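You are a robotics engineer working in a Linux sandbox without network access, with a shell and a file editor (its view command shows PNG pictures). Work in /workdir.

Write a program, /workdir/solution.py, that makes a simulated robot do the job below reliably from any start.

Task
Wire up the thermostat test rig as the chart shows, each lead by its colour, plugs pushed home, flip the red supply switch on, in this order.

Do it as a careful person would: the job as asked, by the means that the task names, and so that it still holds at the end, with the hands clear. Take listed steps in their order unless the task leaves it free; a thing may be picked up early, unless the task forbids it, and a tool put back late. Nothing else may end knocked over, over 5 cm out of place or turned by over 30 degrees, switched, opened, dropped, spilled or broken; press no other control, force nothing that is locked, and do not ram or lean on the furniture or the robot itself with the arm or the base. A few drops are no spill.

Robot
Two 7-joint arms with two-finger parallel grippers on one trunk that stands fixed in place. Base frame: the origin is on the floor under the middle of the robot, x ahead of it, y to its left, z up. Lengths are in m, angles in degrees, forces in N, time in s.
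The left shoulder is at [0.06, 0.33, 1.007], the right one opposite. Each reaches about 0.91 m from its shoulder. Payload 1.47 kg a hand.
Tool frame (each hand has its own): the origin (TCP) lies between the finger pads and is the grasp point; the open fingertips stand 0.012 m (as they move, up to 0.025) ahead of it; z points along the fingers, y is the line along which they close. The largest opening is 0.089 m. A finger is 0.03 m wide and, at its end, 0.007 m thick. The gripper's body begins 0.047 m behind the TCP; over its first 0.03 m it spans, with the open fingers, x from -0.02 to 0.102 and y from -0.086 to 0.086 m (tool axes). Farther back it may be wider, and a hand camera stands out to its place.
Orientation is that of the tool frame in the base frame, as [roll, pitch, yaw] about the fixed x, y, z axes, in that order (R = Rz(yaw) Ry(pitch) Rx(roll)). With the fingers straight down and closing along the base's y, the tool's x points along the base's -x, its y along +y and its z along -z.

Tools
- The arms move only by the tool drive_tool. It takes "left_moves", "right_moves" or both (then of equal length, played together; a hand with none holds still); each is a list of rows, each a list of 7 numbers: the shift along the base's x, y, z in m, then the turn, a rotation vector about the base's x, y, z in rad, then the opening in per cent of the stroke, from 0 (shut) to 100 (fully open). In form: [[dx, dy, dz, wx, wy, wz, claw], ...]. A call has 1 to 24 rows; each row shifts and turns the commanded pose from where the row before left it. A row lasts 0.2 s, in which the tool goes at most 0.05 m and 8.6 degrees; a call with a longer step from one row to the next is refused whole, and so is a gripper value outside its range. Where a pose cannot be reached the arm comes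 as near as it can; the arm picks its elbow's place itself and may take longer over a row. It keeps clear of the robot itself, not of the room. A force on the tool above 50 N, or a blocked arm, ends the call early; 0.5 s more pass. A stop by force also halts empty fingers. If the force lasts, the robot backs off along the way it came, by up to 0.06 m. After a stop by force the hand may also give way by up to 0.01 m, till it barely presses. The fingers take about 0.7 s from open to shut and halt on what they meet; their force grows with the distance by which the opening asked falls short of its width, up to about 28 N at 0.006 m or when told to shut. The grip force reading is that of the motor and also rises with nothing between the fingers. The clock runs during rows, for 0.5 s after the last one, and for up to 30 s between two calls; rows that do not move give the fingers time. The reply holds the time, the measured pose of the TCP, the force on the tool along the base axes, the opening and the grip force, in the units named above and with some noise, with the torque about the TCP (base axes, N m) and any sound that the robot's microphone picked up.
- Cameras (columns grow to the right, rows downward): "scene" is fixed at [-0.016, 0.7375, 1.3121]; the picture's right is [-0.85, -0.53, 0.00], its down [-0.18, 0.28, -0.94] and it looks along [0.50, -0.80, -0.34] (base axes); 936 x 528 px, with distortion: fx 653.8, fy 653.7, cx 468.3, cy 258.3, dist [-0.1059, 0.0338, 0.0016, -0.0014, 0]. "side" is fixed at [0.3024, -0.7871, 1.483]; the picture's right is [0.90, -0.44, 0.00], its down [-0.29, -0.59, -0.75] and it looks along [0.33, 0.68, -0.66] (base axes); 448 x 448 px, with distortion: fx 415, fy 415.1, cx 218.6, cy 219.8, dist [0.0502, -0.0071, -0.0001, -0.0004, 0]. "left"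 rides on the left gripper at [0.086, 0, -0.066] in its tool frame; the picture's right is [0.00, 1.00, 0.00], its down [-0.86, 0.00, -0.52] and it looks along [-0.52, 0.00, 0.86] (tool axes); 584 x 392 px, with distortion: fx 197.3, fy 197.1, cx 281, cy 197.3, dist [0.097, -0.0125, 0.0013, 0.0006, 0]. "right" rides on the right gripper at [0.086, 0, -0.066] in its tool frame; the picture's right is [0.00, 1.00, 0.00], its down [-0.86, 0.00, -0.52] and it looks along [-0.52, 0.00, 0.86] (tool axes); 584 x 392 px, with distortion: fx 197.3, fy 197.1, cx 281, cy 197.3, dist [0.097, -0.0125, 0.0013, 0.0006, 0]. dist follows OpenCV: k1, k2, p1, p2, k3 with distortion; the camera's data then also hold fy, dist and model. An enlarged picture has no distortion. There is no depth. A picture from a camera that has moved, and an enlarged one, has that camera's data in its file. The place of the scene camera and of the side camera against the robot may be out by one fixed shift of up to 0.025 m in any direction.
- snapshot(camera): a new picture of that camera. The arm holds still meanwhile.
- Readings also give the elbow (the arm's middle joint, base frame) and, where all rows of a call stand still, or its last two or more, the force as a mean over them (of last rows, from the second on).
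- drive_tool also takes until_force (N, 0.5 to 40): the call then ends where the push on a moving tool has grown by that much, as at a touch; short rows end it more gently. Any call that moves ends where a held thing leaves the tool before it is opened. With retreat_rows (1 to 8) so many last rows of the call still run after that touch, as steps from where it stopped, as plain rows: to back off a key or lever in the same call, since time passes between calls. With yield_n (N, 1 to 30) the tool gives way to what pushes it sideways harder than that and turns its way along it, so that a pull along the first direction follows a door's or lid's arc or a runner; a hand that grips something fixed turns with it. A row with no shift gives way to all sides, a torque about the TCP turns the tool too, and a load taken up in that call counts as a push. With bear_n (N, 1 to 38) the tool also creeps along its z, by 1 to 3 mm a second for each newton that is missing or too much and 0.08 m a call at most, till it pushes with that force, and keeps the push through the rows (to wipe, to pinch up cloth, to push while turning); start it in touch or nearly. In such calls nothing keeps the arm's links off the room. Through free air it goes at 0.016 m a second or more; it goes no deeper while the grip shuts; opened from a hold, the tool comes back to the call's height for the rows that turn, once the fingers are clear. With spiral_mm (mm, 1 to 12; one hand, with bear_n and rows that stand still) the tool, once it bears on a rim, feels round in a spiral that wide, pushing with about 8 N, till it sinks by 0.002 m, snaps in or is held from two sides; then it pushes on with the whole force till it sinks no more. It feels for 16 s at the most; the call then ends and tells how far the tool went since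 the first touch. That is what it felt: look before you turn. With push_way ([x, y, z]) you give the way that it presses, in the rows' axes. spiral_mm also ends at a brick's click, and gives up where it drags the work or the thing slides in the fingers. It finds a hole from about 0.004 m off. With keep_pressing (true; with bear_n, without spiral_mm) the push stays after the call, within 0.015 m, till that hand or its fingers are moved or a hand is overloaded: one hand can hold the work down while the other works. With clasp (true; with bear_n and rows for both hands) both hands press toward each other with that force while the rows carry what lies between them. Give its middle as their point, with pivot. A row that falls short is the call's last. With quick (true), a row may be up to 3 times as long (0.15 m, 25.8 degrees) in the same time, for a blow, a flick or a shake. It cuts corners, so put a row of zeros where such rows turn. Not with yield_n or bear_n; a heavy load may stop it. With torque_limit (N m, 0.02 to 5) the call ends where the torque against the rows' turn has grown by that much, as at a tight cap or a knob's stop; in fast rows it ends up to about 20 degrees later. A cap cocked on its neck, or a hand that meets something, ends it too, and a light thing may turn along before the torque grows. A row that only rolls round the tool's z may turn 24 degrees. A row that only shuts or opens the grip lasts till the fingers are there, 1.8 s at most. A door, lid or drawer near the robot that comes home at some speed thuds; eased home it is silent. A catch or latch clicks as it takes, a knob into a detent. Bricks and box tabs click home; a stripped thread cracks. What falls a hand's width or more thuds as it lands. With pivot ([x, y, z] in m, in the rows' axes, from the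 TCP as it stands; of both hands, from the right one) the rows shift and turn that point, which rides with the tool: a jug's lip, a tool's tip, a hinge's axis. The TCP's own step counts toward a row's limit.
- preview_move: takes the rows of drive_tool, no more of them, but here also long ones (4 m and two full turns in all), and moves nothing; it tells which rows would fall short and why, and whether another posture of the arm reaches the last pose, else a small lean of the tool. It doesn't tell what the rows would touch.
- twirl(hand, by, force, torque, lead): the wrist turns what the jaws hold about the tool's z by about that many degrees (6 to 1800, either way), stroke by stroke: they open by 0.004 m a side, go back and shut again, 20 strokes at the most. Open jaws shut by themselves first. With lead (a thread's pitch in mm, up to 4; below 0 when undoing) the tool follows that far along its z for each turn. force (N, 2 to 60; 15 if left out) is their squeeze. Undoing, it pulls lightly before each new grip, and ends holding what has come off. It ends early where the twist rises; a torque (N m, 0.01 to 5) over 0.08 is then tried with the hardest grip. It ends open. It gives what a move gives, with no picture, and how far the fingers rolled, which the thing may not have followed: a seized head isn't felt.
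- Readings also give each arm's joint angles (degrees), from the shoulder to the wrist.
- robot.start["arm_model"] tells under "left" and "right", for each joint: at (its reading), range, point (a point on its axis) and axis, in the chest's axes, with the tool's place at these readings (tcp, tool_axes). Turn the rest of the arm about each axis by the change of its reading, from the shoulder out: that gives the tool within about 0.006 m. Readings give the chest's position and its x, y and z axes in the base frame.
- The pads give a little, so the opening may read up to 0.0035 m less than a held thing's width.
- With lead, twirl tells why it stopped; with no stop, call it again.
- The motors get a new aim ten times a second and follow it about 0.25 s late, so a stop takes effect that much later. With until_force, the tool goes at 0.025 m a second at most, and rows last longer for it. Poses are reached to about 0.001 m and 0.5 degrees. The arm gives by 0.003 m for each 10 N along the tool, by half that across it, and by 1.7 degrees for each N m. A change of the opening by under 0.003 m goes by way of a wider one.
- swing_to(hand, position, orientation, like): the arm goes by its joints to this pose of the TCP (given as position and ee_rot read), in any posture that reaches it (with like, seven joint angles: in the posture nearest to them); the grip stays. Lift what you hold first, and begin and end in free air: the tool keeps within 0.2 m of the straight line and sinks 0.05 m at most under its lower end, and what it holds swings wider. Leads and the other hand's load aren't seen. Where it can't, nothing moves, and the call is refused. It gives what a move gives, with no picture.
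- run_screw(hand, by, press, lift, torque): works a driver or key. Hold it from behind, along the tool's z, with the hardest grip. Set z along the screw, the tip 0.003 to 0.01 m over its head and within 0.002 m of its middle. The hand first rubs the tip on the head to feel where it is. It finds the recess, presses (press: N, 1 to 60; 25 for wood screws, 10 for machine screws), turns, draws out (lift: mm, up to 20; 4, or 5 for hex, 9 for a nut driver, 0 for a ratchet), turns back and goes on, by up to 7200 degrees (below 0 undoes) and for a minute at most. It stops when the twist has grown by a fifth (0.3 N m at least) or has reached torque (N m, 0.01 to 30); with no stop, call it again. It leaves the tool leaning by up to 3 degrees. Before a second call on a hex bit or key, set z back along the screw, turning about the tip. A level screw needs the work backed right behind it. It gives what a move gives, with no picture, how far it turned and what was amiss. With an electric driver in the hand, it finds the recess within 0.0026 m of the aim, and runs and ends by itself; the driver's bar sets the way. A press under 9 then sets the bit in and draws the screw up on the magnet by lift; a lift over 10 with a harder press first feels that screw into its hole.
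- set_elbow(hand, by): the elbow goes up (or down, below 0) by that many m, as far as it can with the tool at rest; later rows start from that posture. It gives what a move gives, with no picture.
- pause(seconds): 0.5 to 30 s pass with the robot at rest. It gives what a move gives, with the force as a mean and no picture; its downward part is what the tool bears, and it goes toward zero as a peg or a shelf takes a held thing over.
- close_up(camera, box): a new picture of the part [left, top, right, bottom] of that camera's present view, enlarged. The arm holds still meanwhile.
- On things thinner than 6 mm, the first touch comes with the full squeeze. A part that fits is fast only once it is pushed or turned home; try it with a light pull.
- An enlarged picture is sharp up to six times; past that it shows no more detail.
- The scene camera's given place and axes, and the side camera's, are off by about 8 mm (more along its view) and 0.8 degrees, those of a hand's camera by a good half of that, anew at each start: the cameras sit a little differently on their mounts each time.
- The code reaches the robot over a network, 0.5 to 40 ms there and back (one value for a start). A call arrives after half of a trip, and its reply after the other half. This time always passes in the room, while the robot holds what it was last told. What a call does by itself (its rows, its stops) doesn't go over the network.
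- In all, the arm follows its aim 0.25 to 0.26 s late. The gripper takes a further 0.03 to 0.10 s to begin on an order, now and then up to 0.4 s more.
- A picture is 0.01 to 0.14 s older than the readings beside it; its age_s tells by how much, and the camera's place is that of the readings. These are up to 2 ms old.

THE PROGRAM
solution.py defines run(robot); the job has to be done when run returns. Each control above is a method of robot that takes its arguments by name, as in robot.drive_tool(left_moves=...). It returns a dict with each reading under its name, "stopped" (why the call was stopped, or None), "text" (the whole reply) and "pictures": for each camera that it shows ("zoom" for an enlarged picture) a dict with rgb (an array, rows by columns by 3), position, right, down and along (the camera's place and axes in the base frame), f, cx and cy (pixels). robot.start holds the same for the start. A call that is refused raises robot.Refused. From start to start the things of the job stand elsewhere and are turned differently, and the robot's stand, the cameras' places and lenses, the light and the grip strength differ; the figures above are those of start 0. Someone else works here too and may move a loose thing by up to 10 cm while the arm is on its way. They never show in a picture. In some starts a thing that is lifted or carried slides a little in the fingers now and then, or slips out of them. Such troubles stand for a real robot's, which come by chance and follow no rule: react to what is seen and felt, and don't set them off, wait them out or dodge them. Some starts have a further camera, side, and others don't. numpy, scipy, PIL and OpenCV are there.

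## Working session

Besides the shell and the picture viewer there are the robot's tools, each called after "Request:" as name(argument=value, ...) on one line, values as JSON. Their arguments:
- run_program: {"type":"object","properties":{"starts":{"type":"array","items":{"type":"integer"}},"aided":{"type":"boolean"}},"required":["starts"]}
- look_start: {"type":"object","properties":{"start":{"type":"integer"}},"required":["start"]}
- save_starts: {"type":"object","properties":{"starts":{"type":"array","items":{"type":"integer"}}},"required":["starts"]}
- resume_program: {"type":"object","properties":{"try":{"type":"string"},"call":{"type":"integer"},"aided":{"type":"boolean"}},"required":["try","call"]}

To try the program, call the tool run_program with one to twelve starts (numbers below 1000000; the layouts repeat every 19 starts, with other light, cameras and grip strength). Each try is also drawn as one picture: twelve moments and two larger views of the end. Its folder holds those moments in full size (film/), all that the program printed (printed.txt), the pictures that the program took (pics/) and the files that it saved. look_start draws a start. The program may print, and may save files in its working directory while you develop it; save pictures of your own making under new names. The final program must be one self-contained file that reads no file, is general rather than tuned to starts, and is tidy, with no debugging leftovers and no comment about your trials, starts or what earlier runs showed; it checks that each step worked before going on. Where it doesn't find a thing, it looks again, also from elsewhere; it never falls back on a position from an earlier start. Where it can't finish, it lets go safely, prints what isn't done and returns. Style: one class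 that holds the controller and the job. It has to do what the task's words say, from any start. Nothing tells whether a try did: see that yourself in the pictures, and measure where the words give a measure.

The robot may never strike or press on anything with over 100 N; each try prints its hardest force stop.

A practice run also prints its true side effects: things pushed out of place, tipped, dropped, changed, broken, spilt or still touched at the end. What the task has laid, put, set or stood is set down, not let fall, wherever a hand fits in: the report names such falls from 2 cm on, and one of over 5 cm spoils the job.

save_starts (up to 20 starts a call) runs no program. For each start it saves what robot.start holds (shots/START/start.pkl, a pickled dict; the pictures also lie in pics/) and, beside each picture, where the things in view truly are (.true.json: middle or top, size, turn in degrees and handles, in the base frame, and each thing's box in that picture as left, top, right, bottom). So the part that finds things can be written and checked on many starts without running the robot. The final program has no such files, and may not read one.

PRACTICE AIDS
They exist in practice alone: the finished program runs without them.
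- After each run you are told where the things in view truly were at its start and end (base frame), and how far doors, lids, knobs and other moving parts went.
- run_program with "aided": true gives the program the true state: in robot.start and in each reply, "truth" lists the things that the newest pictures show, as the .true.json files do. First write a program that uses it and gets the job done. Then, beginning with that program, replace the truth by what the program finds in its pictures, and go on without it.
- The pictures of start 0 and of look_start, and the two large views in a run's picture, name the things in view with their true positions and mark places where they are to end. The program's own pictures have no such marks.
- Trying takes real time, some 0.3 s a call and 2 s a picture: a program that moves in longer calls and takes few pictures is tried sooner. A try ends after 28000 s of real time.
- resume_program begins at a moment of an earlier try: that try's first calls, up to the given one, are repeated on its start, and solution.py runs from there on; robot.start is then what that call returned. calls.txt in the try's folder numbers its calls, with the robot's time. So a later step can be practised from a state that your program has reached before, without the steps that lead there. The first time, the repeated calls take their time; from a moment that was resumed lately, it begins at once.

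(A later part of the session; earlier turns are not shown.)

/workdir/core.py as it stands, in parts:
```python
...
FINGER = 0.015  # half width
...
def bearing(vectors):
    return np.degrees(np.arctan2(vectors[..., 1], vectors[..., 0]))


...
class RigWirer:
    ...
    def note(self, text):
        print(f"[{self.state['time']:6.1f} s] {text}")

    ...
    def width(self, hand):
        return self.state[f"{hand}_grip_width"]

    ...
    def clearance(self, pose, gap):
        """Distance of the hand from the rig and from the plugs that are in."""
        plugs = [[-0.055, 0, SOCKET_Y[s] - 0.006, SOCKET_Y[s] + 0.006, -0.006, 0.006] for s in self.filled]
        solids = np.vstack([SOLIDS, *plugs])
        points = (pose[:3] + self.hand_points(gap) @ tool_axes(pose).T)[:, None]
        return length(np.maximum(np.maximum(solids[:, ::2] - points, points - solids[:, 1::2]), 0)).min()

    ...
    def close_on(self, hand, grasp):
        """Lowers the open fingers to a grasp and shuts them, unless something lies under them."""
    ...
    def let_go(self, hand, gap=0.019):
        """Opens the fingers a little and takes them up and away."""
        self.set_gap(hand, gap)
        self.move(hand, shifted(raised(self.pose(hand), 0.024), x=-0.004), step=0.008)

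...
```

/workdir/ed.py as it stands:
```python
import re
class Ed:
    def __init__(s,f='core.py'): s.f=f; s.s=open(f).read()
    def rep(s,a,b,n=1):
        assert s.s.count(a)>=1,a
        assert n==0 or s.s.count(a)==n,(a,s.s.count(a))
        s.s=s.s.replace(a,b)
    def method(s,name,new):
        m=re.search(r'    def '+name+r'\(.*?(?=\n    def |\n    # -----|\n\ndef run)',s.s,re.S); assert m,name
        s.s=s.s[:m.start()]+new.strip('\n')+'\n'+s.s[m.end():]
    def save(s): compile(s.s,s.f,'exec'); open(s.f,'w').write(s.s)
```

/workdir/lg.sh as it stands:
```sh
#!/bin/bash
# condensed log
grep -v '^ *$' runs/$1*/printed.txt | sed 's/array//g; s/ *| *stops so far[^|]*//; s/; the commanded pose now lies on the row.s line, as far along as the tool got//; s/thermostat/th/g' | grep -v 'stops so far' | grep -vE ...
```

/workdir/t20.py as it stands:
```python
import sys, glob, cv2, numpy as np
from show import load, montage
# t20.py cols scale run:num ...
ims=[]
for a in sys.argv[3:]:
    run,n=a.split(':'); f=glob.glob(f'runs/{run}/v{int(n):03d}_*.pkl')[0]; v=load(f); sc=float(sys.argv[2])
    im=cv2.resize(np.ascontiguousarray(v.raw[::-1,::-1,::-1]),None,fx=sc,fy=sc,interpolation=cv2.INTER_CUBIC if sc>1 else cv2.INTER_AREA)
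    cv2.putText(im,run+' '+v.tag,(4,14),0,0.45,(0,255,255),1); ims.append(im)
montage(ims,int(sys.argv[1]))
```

View /workdir/view/a.png

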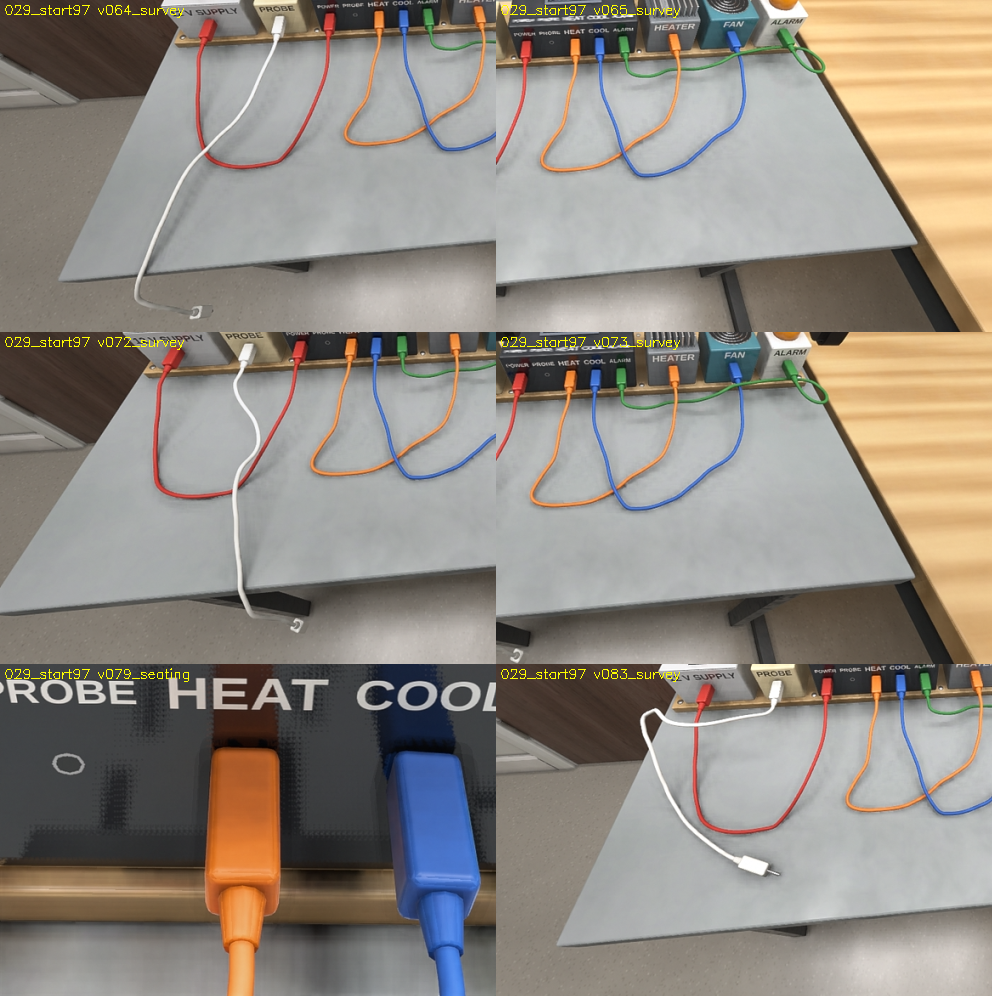

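```bash
cd /workdir; ./lg.sh 029_start97 'mouth' 200 | sed -n '/survey v068/,/survey v072/p;/1669.5 s/,/survey v083/p' | cut -c1-170; ls runs/029_start97 | grep -E 'v0(6[6-9]|7[0-1]|8[0-2])' | grep pkl | tr '\n' ' ';  python3 t20.py 2 0.85 029_start97:68 029_start97:70 029_start97:71 029_start97:77 029_start97:81 029_start97:82
```

```text
  survey v068 t=1575.0 try 1: r L408 ; o L420 ; g L396 ; b L426 ; w L414 
    end for th PROBE snare 0.0 [] plug None
[1575.0 s] the white plug for th PROBE is not in sight
    draws 6 [(([-178.9,  216.6]), -31, ([-129.4,   46.9]), 22, 4.2), (([-187.9,  221.2]), -23, ([-129.4,   46.9]), 15, 4.6)]
[1580.1 s] drawing the white lead into the open with the left hand
    cable shift [ -8.4 -13.6]
    closed True width 0.0023 off [-0.1  0.4 -0.1] [0.3 0.2 0.2] F [0.0, 0.3, -0.5] grip 27.8
    lower from [-129.9   43.1   18.8] w 0.0023 F [-0.9, -0.4, 0.8]
      >> 1612.7 lower stopped in row 11 (left hand): FORCE
    shed [171.  11. -22.]
  survey v072 t=1628.5 try 2: r L444 ; o L444 ; g L414 ; b L450 ; w L414 (-22,-339,-6)
[1669.5 s] drawing the white lead into the open with the left hand
    cable shift [ 2.6 -9.1]
    closed True width 0.0022 off [ 0.7  2.  -0.3] [-0.1 -0.1  0. ] F [0.0, 1.0, -0.3] grip 27.9
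    lower from [-91.6 264.3  21.5] w 0.0022 F [-0.2, 0.2, 0.2]
    shed [-12. -16. -36.]
  survey v083 t=1718.9 try 4: r L426 ; o L438 ; g L402 ; b L444 ; w L438 (-219,137,-111)
v066_onto_cable.pkl v067_released.pkl v068_survey.pkl v069_survey.pkl v070_onto_cable.pkl v071_released.pkl v080_seating.pkl v081_onto_cable.pkl v082_released.pkl 
```

View /workdir/view/a.png

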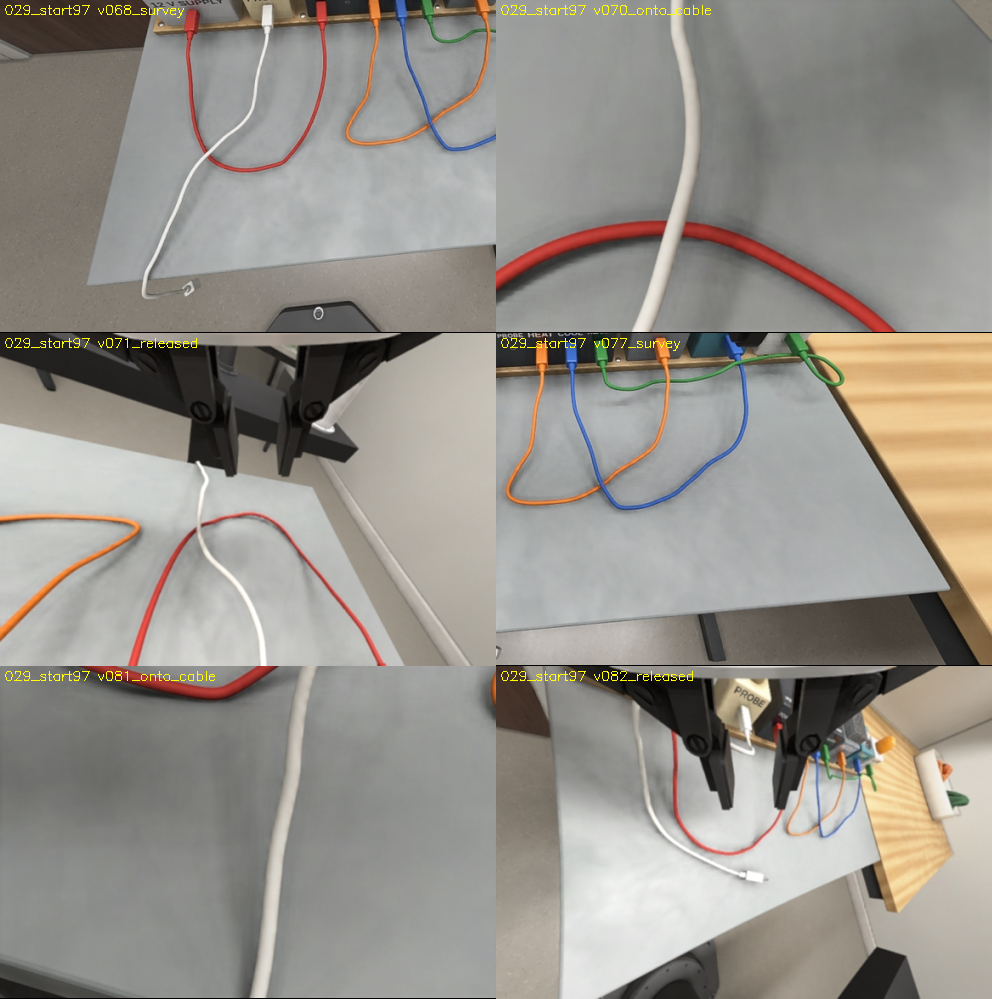

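```bash
cd /workdir; cat > t26.py <<'EOF'
import glob,re,sys,collections
pat=sys.argv[1] if len(sys.argv)>1 else '02[2578]'
by=collections.defaultdict(collections.Counter); hb=collections.defaultdict(collections.Counter); dr=collections.Counter()
for f in sorted(glob.glob(f'runs/{pat}*/printed.txt')):
    T=open(f).read()
    for blk in re.split(r'\n  survey v',T)[1:]:
        if 'taking the' in blk and 'plug for' in blk:
            m=re.findall(r"'lift': ([\d.]+), 'lean': (-?[\d.]+).*?'hindrance': ([\d.]+)",blk)
            if not m: continue
            lift,lean,h=map(float,m[-1])
            o=('under' if 'lies under' in blk else 'width' if 'not a plug alone' in blk else 'moved' if 'as it seemed' in blk else
               'slip' if 'slipped out' in blk else 'slid' if 'has slid' in blk else 'caught' if 'is caught' in blk else 'home' if 'is home' in blk else 'laid' if 'laying' in blk else 'other')
            by[abs(lean)][o]+=1; hb[(lift,min(int(h*2)/2,3))][o]+=1
        elif 'drawing the' in blk:
            w=re.search(r'closed (\w+) width ([\d.]+)',blk)
            dr['noclose' if not w else 'under' if w[1]=='False' else 'miss' if float(w[2])<=.001 else 'thick' if float(w[2])>=.007 else 'caught' if 'is caught' in blk else 'ok']+=1
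for k in sorted(by): print('lean',k,dict(by[k]))
for k in sorted(hb): print('lift,hind',k,dict(hb[k]))
print('draws',dict(dr))
EOF
python3 t26.py
```

```text
lean 0.0 {'home': 372, 'under': 17, 'moved': 5, 'other': 5, 'width': 2, 'caught': 13, 'slid': 4}
lean 3.0 {'home': 17, 'slid': 1, 'other': 1}
lean 6.0 {'home': 5, 'under': 1}
lean 9.0 {'laid': 4, 'home': 3}
lean 12.0 {'other': 1, 'laid': 1}
lean 15.0 {'laid': 8, 'width': 1}
lean 18.0 {'laid': 19, 'width': 3}
lift,hind (0.001, 0.0) {'home': 338, 'laid': 32, 'under': 1, 'other': 6, 'slid': 3, 'width': 5, 'caught': 2, 'moved': 4}
lift,hind (0.001, 0.5) {'home': 12, 'caught': 3, 'other': 1, 'width': 1, 'under': 1}
lift,hind (0.001, 1.0) {'caught': 2, 'under': 2, 'home': 3}
lift,hind (0.001, 1.5) {'under': 1, 'home': 1}
lift,hind (0.001, 2.0) {'under': 2, 'home': 1}
lift,hind (0.001, 2.5) {'home': 1, 'under': 1}
lift,hind (0.005, 0.0) {'home': 38, 'moved': 1, 'caught': 4, 'slid': 2, 'under': 1}
lift,hind (0.005, 0.5) {'under': 2}
lift,hind (0.005, 1.0) {'home': 1, 'under': 1}
lift,hind (0.005, 1.5) {'under': 2}
lift,hind (0.005, 2.0) {'home': 1}
lift,hind (0.005, 2.5) {'under': 2, 'home': 1}
lift,hind (0.005, 3) {'under': 2, 'caught': 2}
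draws {'ok': 120, 'under': 6, 'miss': 9, 'caught': 11}
```

```bash
cd /workdir; cat > e11.py <<'EOF'
from ed import Ed
e=Ed()
e.rep('''        goal = goal or next((plug for plug in plugs if plug is not start and plug.support > 0.7), None)
''','''        goal = goal or next((plug for plug in plugs if plug is not start and plug.support > 0.7 and plug.score > 1.05), None)
''')
e.rep('''        goal = goal or next((plug for plug in plugs if plug is not start and plug.support > 0.7 and plug.score > 1.05), None)
''','''        plain = [plug for plug in plugs if plug is not start and plug.support > 0.7 and plug.score > 1.05]
        goal = goal or (plain[0] if plain else None)
''')
e.rep('''            under_fingers = np.sum(off_points < FINGER + 0.002) / 25.0 + 2.5 * (off_strands < FINGER + 0.003).any()
            yield i, bearing(chord), under_fingers
''','''            strand_near = np.interp(off_strands.min(initial=1.0) - FINGER, [0.003, 0.009], [2.5, 0.0])
            yield i, bearing(chord), np.sum(off_points < FINGER + 0.002) / 25.0 + strand_near
''')
e.rep('''        if self.clearance(grasp, grip.gap) < 0.0005 or not self.close_on(hand, grasp):
            return None
''','''        if self.clearance(grasp, grip.gap) < 0.0005:
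            self.note(f"the {plug.colour} plug leaves the fingers too little room")
            return None
        if not self.close_on(hand, grasp):
            return None
''')
e.rep('''        if not 0.001 < self.width(hand) < 0.007:
            self.let_go(hand)
''','''        if not 0.001 < self.width(hand) < 0.007:
            self.note(f"the fingers shut on {1000 * self.width(hand):.1f} mm, which is not one cable")
            self.let_go(hand)
''')
e.save()
EOF
python3 e11.py; cp core.py core_v9a.py; cat core.py devtail.py > solution.py; python3 -c "import solution"
```

```text
(no output)
```

Request:
run_program(starts=[106,69,53,55,94,166,135,138,133,185])

```text
start 106: the program ran to its end; ended at 837 s after 571 calls; force stops 0; side effects: none; picture: runs/030_start106/film.png
truly, at the start (base frame, m): red lead middle [0.517, -0.114, 0.743]; red plug middle [0.513, 0.106, 0.746], turned 99.0 degrees; red plug middle [0.52, -0.334, 0.746], turned 115.0 degrees; white lead middle [0.39, -0.102, 0.743]; white plug middle [0.397, 0.12, 0.746], turned 102.0 degrees; white plug middle [0.382, -0.324, 0.746], turned 94.0 degrees; orange lead middle [0.487, -0.1, 0.744]; orange plug middle [0.485, 0.119, 0.746], turned 68.0 degrees; orange plug middle [0.467, -0.319, 0.746], turned 130.0 degrees; blue lead middle [0.58, -0.057, 0.743]; blue plug middle [0.583, 0.163, 0.746], turned 115.0 degrees; blue plug middle [0.577, -0.278, 0.746], turned 113.0 degrees; green lead middle [0.474, -0.188, 0.743]; green plug middle [0.452, 0.029, 0.746], turned 118.0 degrees; green plug middle [0.506, -0.405, 0.746], turned 120.0 degrees; red supply switch middle [0.659, 0.128, 0.825], turned to -12.0 degrees (shut -12.0, open 12.0)
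truly, at the end (base frame, m): red lead middle [0.508, 0.065, 0.766]; red plug middle [0.615, 0.128, 0.786], turned 123.0 degrees; red plug middle [0.615, -0.029, 0.786], turned 90.0 degrees; white lead middle [0.501, -0.008, 0.763]; white plug middle [0.617, 0.037, 0.786], turned 143.0 degrees; white plug middle [0.617, -0.062, 0.786], turned -26.0 degrees; orange lead middle [0.512, -0.141, 0.76]; orange plug middle [0.615, -0.095, 0.786], turned 168.0 degrees; orange plug middle [0.615, -0.232, 0.786], turned -116.0 degrees; blue lead middle [0.511, -0.21, 0.761]; blue plug middle [0.615, -0.128, 0.786], turned -165.0 degrees; blue plug middle [0.615, -0.315, 0.786], turned -9.0 degrees; green lead middle [0.514, -0.272, 0.764]; green plug middle [0.615, -0.161, 0.785], turned -171.0 degrees; green plug middle [0.615, -0.392, 0.786], turned 30.0 degrees; red supply switch middle [0.661, 0.128, 0.825], turned to 12.0 degrees (shut -12.0, open 12.0)
truly, parts that move: red supply switch turns from -12 (shut) to 12 (open) degrees: -12 at the start, -12 to 12 on the way, 12 at the end
                                                                                                                                                                                                                                                                                                                                                                                                                                                                                                                                                                                                                                                                                                                                                                                                                                                                                                                                                                                                                                                                                                                                                                                                                                                                                                                                           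                                                                                                                                                                                                                                                                                                                                                                                                                                                                                                                                                                                                                                                                                                                                                                                                                                                                                                                                                                                                                                                                                                                                                                               
RESULT home 10 switch True tries [1, 2, 1, 2, 2, 1, 1, 2, 1, 1] pics 102

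start 69: the program ran to its end; ended at 858 s after 577 calls; force stops 0; side effects: none; picture: runs/030_start69/film.png
truly, at the start (base frame, m): red lead middle [0.526, -0.109, 0.743]; red plug middle [0.521, 0.111, 0.746], turned 96.0 degrees; red plug middle [0.529, -0.33, 0.746], turned 114.0 degrees; white lead middle [0.389, -0.075, 0.743]; white plug middle [0.383, 0.147, 0.746], turned 105.0 degrees; white plug middle [0.394, -0.298, 0.746], turned 97.0 degrees; orange lead middle [0.51, -0.187, 0.743]; orange plug middle [0.503, 0.033, 0.746], turned 127.0 degrees; orange plug middle [0.515, -0.407, 0.746], turned 112.0 degrees; blue lead middle [0.577, -0.095, 0.743]; blue plug middle [0.589, 0.125, 0.746], turned 113.0 degrees; blue plug middle [0.564, -0.315, 0.746], turned 111.0 degrees; green lead middle [0.432, -0.141, 0.743]; green plug middle [0.44, 0.079, 0.746], turned 107.0 degrees; green plug middle [0.424, -0.361, 0.746], turned 96.0 degrees; red supply switch middle [0.659, 0.128, 0.825], turned to -12.0 degrees (shut -12.0, open 12.0)
truly, at the end (base frame, m): red lead middle [0.508, 0.067, 0.766]; red plug middle [0.615, 0.128, 0.786], turned -178.0 degrees; red plug middle [0.615, -0.029, 0.786], turned 90.0 degrees; white lead middle [0.501, -0.009, 0.763]; white plug middle [0.617, 0.037, 0.786], turned -166.0 degrees; white plug middle [0.617, -0.062, 0.786], turned 8.0 degrees; orange lead middle [0.517, -0.137, 0.761]; orange plug middle [0.615, -0.095, 0.786], turned 165.0 degrees; orange plug middle [0.615, -0.232, 0.786], turned -19.0 degrees; blue lead middle [0.517, -0.19, 0.762]; blue plug middle [0.614, -0.126, 0.786], turned 93.0 degrees; blue plug middle [0.615, -0.314, 0.786], turned 15.0 degrees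; green lead middle [0.514, -0.271, 0.763]; green plug middle [0.615, -0.161, 0.786], turned -145.0 degrees; green plug middle [0.615, -0.392, 0.786], turned 13.0 degrees; red supply switch middle [0.661, 0.128, 0.825], turned to 12.0 degrees (shut -12.0, open 12.0)
truly, parts that move: red supply switch turns from -12 (shut) to 12 (open) degrees: -12 at the start, -12 to 12 on the way, 12 at the end
                                                                                                                                                                                                                                                                                                                                                                                                                                                                                                                                                                                                                                                                                                                                                                                                                                                                                                                                                                                                                                                                                                                                                                                                                                                                                                                                                                                                                                                                                                                                                                                                                                                                                                                                                                                                                                                                                                                                                                                                                                                                         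                                                                                                                                                                                                                                                                                                                                                                                                                                                 
RESULT home 10 switch True tries [1, 3, 1, 2, 2, 1, 1, 2, 1, 1] pics 106

start 53: the program ran to its end; ended at 693 s after 472 calls; force stops 0; side effects: none; picture: runs/030_start53/film.png
truly, at the start (base frame, m): red lead middle [0.52, -0.147, 0.743]; red plug middle [0.521, 0.073, 0.746], turned 95.0 degrees; red plug middle [0.518, -0.367, 0.746], turned 113.0 degrees; white lead middle [0.402, -0.125, 0.743]; white plug middle [0.391, 0.097, 0.746], turned 106.0 degrees; white plug middle [0.412, -0.348, 0.746], turned 98.0 degrees; orange lead middle [0.476, -0.149, 0.743]; orange plug middle [0.472, 0.071, 0.746], turned 127.0 degrees; orange plug middle [0.479, -0.37, 0.746], turned 111.0 degrees; blue lead middle [0.552, -0.083, 0.743]; blue plug middle [0.544, 0.137, 0.746], turned 118.0 degrees; blue plug middle [0.559, -0.303, 0.746], turned 116.0 degrees; green lead middle [0.433, -0.051, 0.743]; green plug middle [0.432, 0.169, 0.746], turned 110.0 degrees; green plug middle [0.433, -0.271, 0.746], turned 99.0 degrees; red supply switch middle [0.659, 0.128, 0.825], turned to -12.0 degrees (shut -12.0, open 12.0)
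truly, at the end (base frame, m): red lead middle [0.505, 0.052, 0.762]; red plug middle [0.615, 0.128, 0.785], turned 175.0 degrees; red plug middle [0.615, -0.029, 0.786], turned -122.0 degrees; white lead middle [0.501, -0.008, 0.763]; white plug middle [0.617, 0.037, 0.786], turned -180.0 degrees; orange lead middle [0.503, -0.156, 0.762]; orange plug middle [0.615, -0.095, 0.786], turned -163.0 degrees; orange plug middle [0.615, -0.232, 0.786], turned 3.0 degrees; blue lead middle [0.508, -0.218, 0.761]; blue plug middle [0.615, -0.128, 0.786], turned -136.0 degrees; blue plug middle [0.615, -0.315, 0.785], turned -56.0 degrees; green lead middle [0.513, -0.279, 0.764]; green plug middle [0.615, -0.161, 0.786], turned 109.0 degrees; green plug middle [0.615, -0.392, 0.785], turned -5.0 degrees; red supply switch middle [0.661, 0.128, 0.825], turned to 12.0 degrees (shut -12.0, open 12.0)
truly, parts that move: red supply switch turns from -12 (shut) to 12 (open) degrees: -12 at the start, -12 to 12 on the way, 12 at the end
                                                                                                                                                                                                                                                                                                                                                                                                                                                                                                                                                                                                                                                                                                                                                                                                                                                                                                                                                                                                                                                                                                                                                                                                                                                                                                                                                                                                        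                                                                                                                                                                                                                                                                                                                                                                                                                                                                                                                                                                                                                                                                                                                                                                                                                                                                                                                                                                                                                                                                                                                   
RESULT home 10 switch True tries [1, 1, 1, 1, 1, 1, 1, 2, 1, 1] pics 90

start 55: the program ran to its end; ended at 922 s after 612 calls; force stops 0; side effects: none; picture: runs/030_start55/film.png
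truly, at the start (base frame, m): red lead middle [0.529, -0.072, 0.743]; red plug middle [0.519, 0.148, 0.746], turned 98.0 degrees; red plug middle [0.537, -0.292, 0.746], turned 90.0 degrees; white lead middle [0.413, -0.062, 0.743]; white plug middle [0.408, 0.16, 0.746], turned 151.0 degrees; white plug middle [0.418, -0.285, 0.746], turned 92.0 degrees; orange lead middle [0.496, -0.118, 0.743]; orange plug middle [0.488, 0.102, 0.746], turned 128.0 degrees; orange plug middle [0.503, -0.339, 0.746], turned 112.0 degrees; blue lead middle [0.546, -0.143, 0.743]; blue plug middle [0.541, 0.077, 0.746], turned 116.0 degrees; blue plug middle [0.55, -0.364, 0.746], turned 117.0 degrees; green lead middle [0.423, -0.182, 0.743]; green plug middle [0.444, 0.037, 0.746], turned 45.0 degrees; green plug middle [0.4, -0.401, 0.746], turned 15.0 degrees; red supply switch middle [0.659, 0.128, 0.825], turned to -12.0 degrees (shut -12.0, open 12.0)
truly, at the end (base frame, m): red lead middle [0.508, 0.061, 0.758]; red plug middle [0.615, 0.129, 0.785], turned 176.0 degrees; red plug middle [0.615, -0.029, 0.786], turned 10.0 degrees; white lead middle [0.513, 0.012, 0.762]; white plug middle [0.617, 0.037, 0.786], turned 122.0 degrees; white plug middle [0.617, -0.062, 0.786], turned -120.0 degrees; orange lead middle [0.51, -0.134, 0.762]; orange plug middle [0.615, -0.094, 0.786], turned 113.0 degrees; orange plug middle [0.615, -0.231, 0.786], turned -19.0 degrees; blue lead middle [0.508, -0.222, 0.761]; blue plug middle [0.615, -0.128, 0.786], turned -146.0 degrees; blue plug middle [0.615, -0.315, 0.786], turned 93.0 degrees; green lead middle [0.513, -0.27, 0.766]; green plug middle [0.615, -0.161, 0.786], turned -148.0 degrees; green plug middle [0.615, -0.391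, 0.786], turned -44.0 degrees; red supply switch middle [0.661, 0.128, 0.825], turned to 12.0 degrees (shut -12.0, open 12.0)
truly, parts that move: red supply switch turns from -12 (shut) to 12 (open) degrees: -12 at the start, -12 to 12 on the way, 12 at the end
                                                                                                                                                                                                                                                                                                                                                                                                                                                                                                                                                                                                                                                                                                                                                                                                                                                                                                                                                                                                                                                                                                                                                                                                                                                                                                                                                                                                                                                                                                                                                                                                                                                                                                                                                                                                                                                                                                                                                                                                                                                                                                                                                                                                                     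                                                                                                                                                                                                                                                                                                     
RESULT home 10 switch True tries [1, 1, 1, 1, 1, 1, 1, 2, 2, 5] pics 113

start 94: the program ran to its end; ended at 783 s after 530 calls; force stops 0; side effects: none; picture: runs/030_start94/film.png
truly, at the start (base frame, m): red lead middle [0.522, -0.07, 0.743]; red plug middle [0.526, 0.15, 0.747], turned 90.0 degrees; red plug middle [0.516, -0.29, 0.746], turned 32.0 degrees; white lead middle [0.401, -0.003, 0.743]; white plug middle [0.406, 0.219, 0.746], turned 102.0 degrees; white plug middle [0.396, -0.226, 0.746], turned 94.0 degrees; orange lead middle [0.516, 0.027, 0.743]; orange plug middle [0.542, 0.246, 0.746], turned 119.0 degrees; orange plug middle [0.489, -0.191, 0.746], turned 74.0 degrees; blue lead middle [0.585, 0.02, 0.743]; blue plug middle [0.593, 0.24, 0.746], turned 113.0 degrees; blue plug middle [0.576, -0.2, 0.746], turned 112.0 degrees; green lead middle [0.451, -0.031, 0.743]; green plug middle [0.452, 0.189, 0.746], turned 109.0 degrees; green plug middle [0.449, -0.252, 0.746], turned 98.0 degrees; red supply switch middle [0.659, 0.228, 0.825], turned to -12.0 degrees (shut -12.0, open 12.0)
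truly, at the end (base frame, m): red lead middle [0.517, 0.161, 0.765]; red plug middle [0.615, 0.228, 0.786], turned 176.0 degrees; red plug middle [0.615, 0.071, 0.786], turned 79.0 degrees; white lead middle [0.501, 0.091, 0.763]; white plug middle [0.617, 0.137, 0.786], turned -150.0 degrees; white plug middle [0.617, 0.038, 0.786], turned -96.0 degrees; orange lead middle [0.536, -0.037, 0.759]; orange plug middle [0.615, 0.005, 0.786], turned 23.0 degrees; orange plug middle [0.615, -0.132, 0.786], turned -90.0 degrees; blue lead middle [0.508, -0.119, 0.761]; blue plug middle [0.615, -0.028, 0.785], turned -95.0 degrees; blue plug middle [0.615, -0.215, 0.786], turned 31.0 degrees; green lead middle [0.513, -0.176, 0.764]; green plug middle [0.615, -0.061, 0.786], turned 180.0 degrees; green plug middle [0.615, -0.292, 0.786], turned -5.0 degrees; red supply switch middle [0.661, 0.228, 0.825], turned to 12.0 degrees (shut -12.0, open 12.0)
truly, parts that move: red supply switch turns from -12 (shut) to 12 (open) degrees: -12 at the start, -12 to 12 on the way, 12 at the end
                                                                                                                                                                                                                                                                                                                                                                                                                                                                                                                                                                                                                                                                                                                                                                                                                                                                                                                                                                                                                                                                                                                                                                                                                                                                                                                                                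                                                                                                                                                                                                                                                                                                                                                                                                                                                                                                                                                                                                                                                                                                                                                                                                                                                                                                                                                                                                                                                                                                                                                                          
RESULT home 10 switch True tries [1, 2, 1, 1, 2, 1, 1, 2, 2, 1] pics 103

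start 166: the program ran to its end; ended at 1182 s after 792 calls; force stops 0; side effects: none; picture: runs/030_start166/film.png
truly, at the start (base frame, m): red lead middle [0.58, -0.211, 0.745]; red plug middle [0.549, 0.003, 0.746], turned 120.0 degrees; red plug middle [0.587, -0.43, 0.746], turned -176.0 degrees; white lead middle [0.437, -0.213, 0.743]; white plug middle [0.439, 0.009, 0.746], turned 103.0 degrees; white plug middle [0.434, -0.436, 0.746], turned 95.0 degrees; orange lead middle [0.586, -0.119, 0.743]; orange plug middle [0.616, 0.091, 0.746], turned 43.0 degrees; orange plug middle [0.545, -0.332, 0.746], turned 168.0 degrees; blue lead middle [0.624, -0.127, 0.744]; blue plug middle [0.573, 0.084, 0.746], turned 140.0 degrees; blue plug middle [0.633, -0.346, 0.746], turned 126.0 degrees; green lead middle [0.492, -0.118, 0.743]; green plug middle [0.5, 0.102, 0.746], turned 107.0 degrees; green plug middle [0.482, -0.338, 0.746], turned 96.0 degrees; red supply switch middle [0.709, 0.078, 0.825], turned to -12.0 degrees (shut -12.0, open 12.0)
truly, at the end (base frame, m): red lead middle [0.584, -0.033, 0.766]; red plug middle [0.665, 0.077, 0.786], turned -165.0 degrees; red plug middle [0.665, -0.079, 0.785], turned 90.0 degrees; white lead middle [0.551, -0.059, 0.763]; white plug middle [0.667, -0.013, 0.786], turned -157.0 degrees; white plug middle [0.668, -0.112, 0.786], turned -54.0 degrees; orange lead middle [0.609, -0.139, 0.772]; orange plug middle [0.665, -0.144, 0.786], turned -96.0 degrees; orange plug middle [0.665, -0.28, 0.786], turned -4.0 degrees; blue lead middle [0.561, -0.26, 0.762]; blue plug middle [0.665, -0.178, 0.786], turned -33.0 degrees; blue plug middle [0.665, -0.365, 0.786], turned 65.0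 degrees; green lead middle [0.563, -0.327, 0.764]; green plug middle [0.665, -0.211, 0.786], turned 31.0 degrees; green plug middle [0.665, -0.442, 0.786], turned 113.0 degrees; red supply switch middle [0.711, 0.078, 0.825], turned to 12.0 degrees (shut -12.0, open 12.0)
truly, parts that move: red supply switch turns from -12 (shut) to 12 (open) degrees: -12 at the start, -12 to 12 on the way, 12 at the end
                                                                                                                                                                                                                                                                                                                                                                                                                                                                                                                                                                                                                                                                                                                                                                                                                                                                                                                                                                                                                                                                                                                                                                                                                                                                                                                                                                                                                                                                                                                                                                                                                                                                                                                                                                                                                                                                                                                                                                                                                                                                  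                                                                                                                                                                                                                                                                                                                                                                                                                                                        
RESULT home 10 switch True tries [1, 1, 1, 1, 7, 2, 1, 5, 1, 1] pics 146

start 135: the program ran to its end; ended at 808 s after 541 calls; force stops 0; side effects: none; picture: runs/030_start135/film.png
truly, at the start (base frame, m): red lead middle [0.555, -0.218, 0.743]; red plug middle [0.553, -0.001, 0.747], turned 102.0 degrees; red plug middle [0.539, -0.437, 0.746], turned 100.0 degrees; white lead middle [0.449, -0.221, 0.743]; white plug middle [0.42, -0.005, 0.747], turned 113.0 degrees; white plug middle [0.446, -0.443, 0.746], turned 166.0 degrees; orange lead middle [0.562, -0.126, 0.744]; orange plug middle [0.563, 0.093, 0.746], turned 123.0 degrees; orange plug middle [0.571, -0.346, 0.746], turned 98.0 degrees; blue lead middle [0.627, -0.193, 0.743]; blue plug middle [0.624, 0.027, 0.746], turned 116.0 degrees; blue plug middle [0.629, -0.413, 0.746], turned 115.0 degrees; green lead middle [0.459, -0.108, 0.744]; green plug middle [0.445, 0.111, 0.746], turned 178.0 degrees; green plug middle [0.472, -0.327, 0.746], turned 4.0 degrees; red supply switch middle [0.709, 0.078, 0.825], turned to -12.0 degrees (shut -12.0, open 12.0)
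truly, at the end (base frame, m): red lead middle [0.558, 0.006, 0.763]; red plug middle [0.665, 0.078, 0.785], turned -172.0 degrees; red plug middle [0.665, -0.079, 0.786], turned -90.0 degrees; white lead middle [0.56, -0.043, 0.763]; white plug middle [0.667, -0.013, 0.786], turned 167.0 degrees; white plug middle [0.668, -0.112, 0.786], turned -90.0 degrees; orange lead middle [0.562, -0.185, 0.761]; orange plug middle [0.665, -0.144, 0.786], turned 166.0 degrees; orange plug middle [0.665, -0.281, 0.786], turned -29.0 degrees; blue lead middle [0.558, -0.271, 0.761]; blue plug middle [0.665, -0.178, 0.785], turned -147.0 degrees; blue plug middle [0.665, -0.365, 0.785], turned 8.0 degrees; green lead middle [0.566, -0.31, 0.765]; green plug middle [0.665, -0.211, 0.786], turned 176.0 degrees; green plug middle [0.665, -0.441, 0.786], turned -21.0 degrees; red supply switch middle [0.711, 0.078, 0.825], turned to 12.0 degrees (shut -12.0, open 12.0)
truly, parts that move: red supply switch turns from -12 (shut) to 12 (open) degrees: -12 at the start, -12 to 12 on the way, 12 at the end
                                                                                                                                                                                                                                                                                                                                                                                                                                                                                                                                                                                                                                                                                                                                                                                                                                                                                                                                                                                                                                                                                                                                                                                                                                                                                                                                          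                                                                                                                                                                                                                                                                                                                                                                                                                                                                                                                                                                                                                                                                                                                                                                                                                                                                                                                                                                                                                                                                                                                                                                                 
RESULT home 10 switch True tries [1, 1, 1, 1, 2, 1, 1, 2, 1, 2] pics 98

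start 138: the program ran to its end; ended at 1107 s after 740 calls; force stops 0; side effects: none; picture: runs/030_start138/film.png
truly, at the start (base frame, m): red lead middle [0.51, -0.099, 0.744]; red plug middle [0.546, 0.117, 0.746], turned 86.0 degrees; red plug middle [0.486, -0.314, 0.747], turned 99.0 degrees; white lead middle [0.355, -0.109, 0.744]; white plug middle [0.371, 0.112, 0.746], turned -2.0 degrees; white plug middle [0.361, -0.33, 0.746], turned 159.0 degrees; orange lead middle [0.364, -0.114, 0.743]; orange plug middle [0.33, 0.1, 0.746], turned 126.0 degrees; orange plug middle [0.41, -0.328, 0.746], turned 132.0 degrees; blue lead middle [0.459, -0.205, 0.743]; blue plug middle [0.385, -0.002, 0.746], turned 119.0 degrees; blue plug middle [0.487, -0.422, 0.746], turned 115.0 degrees; green lead middle [0.489, -0.129, 0.743]; green plug middle [0.442, 0.085, 0.746], turned 125.0 degrees; green plug middle [0.54, -0.343, 0.746], turned 74.0 degrees; red supply switch middle [0.609, 0.078, 0.825], turned to -12.0 degrees (shut -12.0, open 12.0)
truly, at the end (base frame, m): red lead middle [0.464, 0.02, 0.758]; red plug middle [0.565, 0.078, 0.785], turned -169.0 degrees; red plug middle [0.565, -0.079, 0.786], turned -57.0 degrees; white lead middle [0.47, -0.044, 0.765]; white plug middle [0.567, -0.013, 0.786], turned 169.0 degrees; white plug middle [0.568, -0.112, 0.786], turned -74.0 degrees; orange lead middle [0.459, -0.187, 0.771]; orange plug middle [0.565, -0.145, 0.786], turned -176.0 degrees; orange plug middle [0.565, -0.282, 0.787], turned -128.0 degrees; blue lead middle [0.458, -0.272, 0.762]; blue plug middle [0.565, -0.178, 0.786], turned 170.0 degrees; blue plug middle [0.565, -0.365, 0.786], turned 4.0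 degrees; green lead middle [0.474, -0.313, 0.763]; green plug middle [0.565, -0.211, 0.786], turned -131.0 degrees; green plug middle [0.565, -0.442, 0.786], turned -108.0 degrees; red supply switch middle [0.611, 0.078, 0.825], turned to 12.0 degrees (shut -12.0, open 12.0)
truly, parts that move: red supply switch turns from -12 (shut) to 12 (open) degrees: -12 at the start, -12 to 12 on the way, 12 at the end
                                                                                                                                                                                                                                                                                                                                                                                                                                                                                                                                                                                                                                                                                                                                                                                                                                                                                                                                                                                                                                                                                                                                                                                                                                                                                                                                                                                                                                                                                                                                                                                                                                                                                                                                                                                                                                                                                                                                                                                                                                                               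                                                                                                                                                                                                                                                                                                                                                                                                                                                          
RESULT home 10 switch True tries [1, 1, 1, 2, 1, 12, 2, 2, 1, 2] pics 153

start 133: the program ran to its end; ended at 842 s after 554 calls; force stops 0; side effects: none; picture: runs/030_start133/film.png
truly, at the start (base frame, m): red lead middle [0.625, -0.166, 0.743]; red plug middle [0.634, 0.054, 0.746], turned 93.0 degrees; red plug middle [0.615, -0.386, 0.746], turned 111.0 degrees; white lead middle [0.49, -0.255, 0.743]; white plug middle [0.489, -0.033, 0.746], turned 104.0 degrees; white plug middle [0.491, -0.478, 0.746], turned 96.0 degrees; orange lead middle [0.585, -0.162, 0.743]; orange plug middle [0.596, 0.058, 0.746], turned 123.0 degrees; orange plug middle [0.573, -0.382, 0.746], turned 107.0 degrees; blue lead middle [0.676, -0.241, 0.743]; blue plug middle [0.67, -0.021, 0.746], turned 117.0 degrees; blue plug middle [0.682, -0.462, 0.746], turned 115.0 degrees; green lead middle [0.643, -0.237, 0.743]; green plug middle [0.641, -0.017, 0.746], turned 110.0 degrees; green plug middle [0.644, -0.458, 0.746], turned 99.0 degrees; red supply switch middle [0.759, 0.028, 0.825], turned to -12.0 degrees (shut -12.0, open 12.0)
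truly, at the end (base frame, m): red lead middle [0.607, -0.042, 0.761]; red plug middle [0.715, 0.028, 0.786], turned -176.0 degrees; red plug middle [0.715, -0.129, 0.786], turned 30.0 degrees; white lead middle [0.601, -0.109, 0.763]; white plug middle [0.717, -0.063, 0.786], turned 86.0 degrees; white plug middle [0.717, -0.162, 0.786], turned 21.0 degrees; orange lead middle [0.606, -0.253, 0.761]; orange plug middle [0.715, -0.195, 0.786], turned -159.0 degrees; orange plug middle [0.715, -0.332, 0.786], turned -99.0 degrees; blue lead middle [0.609, -0.323, 0.761]; blue plug middle [0.715, -0.228, 0.786], turned -99.0 degrees; blue plug middle [0.715, -0.415, 0.786], turned 17.0 degrees; green lead middle [0.613, -0.374, 0.765]; green plug middle [0.715, -0.261, 0.786], turned 121.0 degrees; green plug middle [0.715, -0.492, 0.786], turned 110.0 degrees; red supply switch middle [0.761, 0.028, 0.825], turned to 12.0 degrees (shut -12.0, open 12.0)
truly, parts that move: red supply switch turns from -12 (shut) to 12 (open) degrees: -12 at the start, -12 to 12 on the way, 12 at the end
                                                                                                                                                                                                                                                                                                                                                                                                                                                                                                                                                                                                                                                                                                                                                                                                                                                                                                                                                                                                                                                                                                                                                                                                                                                                                                                                         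                                                                                                                                                                                                                                                                                                                                                                                                                                                                                                                                                                                                                                                                                                                                                                                                                                                                                                                                                                                                                                                                                                                                                                                 
RESULT home 10 switch True tries [1, 1, 1, 2, 3, 1, 1, 2, 1, 1] pics 101

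start 185: the program ran to its end; ended at 1185 s after 810 calls; force stops 0; side effects: none; picture: runs/030_start185/film.png
truly, at the start (base frame, m): red lead middle [0.58, -0.211, 0.745]; red plug middle [0.549, 0.003, 0.746], turned 120.0 degrees; red plug middle [0.587, -0.43, 0.746], turned -176.0 degrees; white lead middle [0.437, -0.213, 0.743]; white plug middle [0.439, 0.009, 0.746], turned 103.0 degrees; white plug middle [0.434, -0.436, 0.746], turned 95.0 degrees; orange lead middle [0.586, -0.119, 0.743]; orange plug middle [0.616, 0.091, 0.746], turned 43.0 degrees; orange plug middle [0.545, -0.332, 0.746], turned 168.0 degrees; blue lead middle [0.624, -0.127, 0.744]; blue plug middle [0.573, 0.084, 0.746], turned 140.0 degrees; blue plug middle [0.633, -0.346, 0.746], turned 126.0 degrees; green lead middle [0.492, -0.118, 0.743]; green plug middle [0.5, 0.102, 0.746], turned 107.0 degrees; green plug middle [0.482, -0.338, 0.746], turned 96.0 degrees; red supply switch middle [0.709, 0.078, 0.825], turned to -12.0 degrees (shut -12.0, open 12.0)
truly, at the end (base frame, m): red lead middle [0.587, -0.032, 0.763]; red plug middle [0.665, 0.077, 0.786], turned 120.0 degrees; red plug middle [0.665, -0.079, 0.785], turned 63.0 degrees; white lead middle [0.552, -0.059, 0.763]; white plug middle [0.667, -0.013, 0.786], turned 170.0 degrees; white plug middle [0.668, -0.112, 0.786], turned 18.0 degrees; orange lead middle [0.609, -0.139, 0.773]; orange plug middle [0.665, -0.144, 0.786], turned -97.0 degrees; orange plug middle [0.665, -0.28, 0.786], turned 52.0 degrees; blue lead middle [0.56, -0.264, 0.761]; blue plug middle [0.665, -0.178, 0.786], turned -92.0 degrees; blue plug middle [0.665, -0.365, 0.786], turned 81.0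 degrees; green lead middle [0.563, -0.327, 0.764]; green plug middle [0.665, -0.211, 0.786], turned -54.0 degrees; green plug middle [0.665, -0.442, 0.786], turned -120.0 degrees; red supply switch middle [0.711, 0.078, 0.825], turned to 12.0 degrees (shut -12.0, open 12.0)
truly, parts that move: red supply switch turns from -12 (shut) to 12 (open) degrees: -12 at the start, -12 to 12 on the way, 12 at the end
                                                                                                                                                                                                                                                                                                                                                                                                                                                                                                                                                                                                                                                                                                                                                                                                                                                                                                                                                                                                                                                                                                                                                                                                                                                                                                                                                                                                                                                                                                                                                                                                                                                                                                                                                                                                                                                                                                                                                                                                                                                                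                                                                                                                                                                                                                                                                                                                                                                                                                                                          
RESULT home 10 switch True tries [1, 1, 3, 1, 3, 1, 1, 7, 1, 1] pics 150
```

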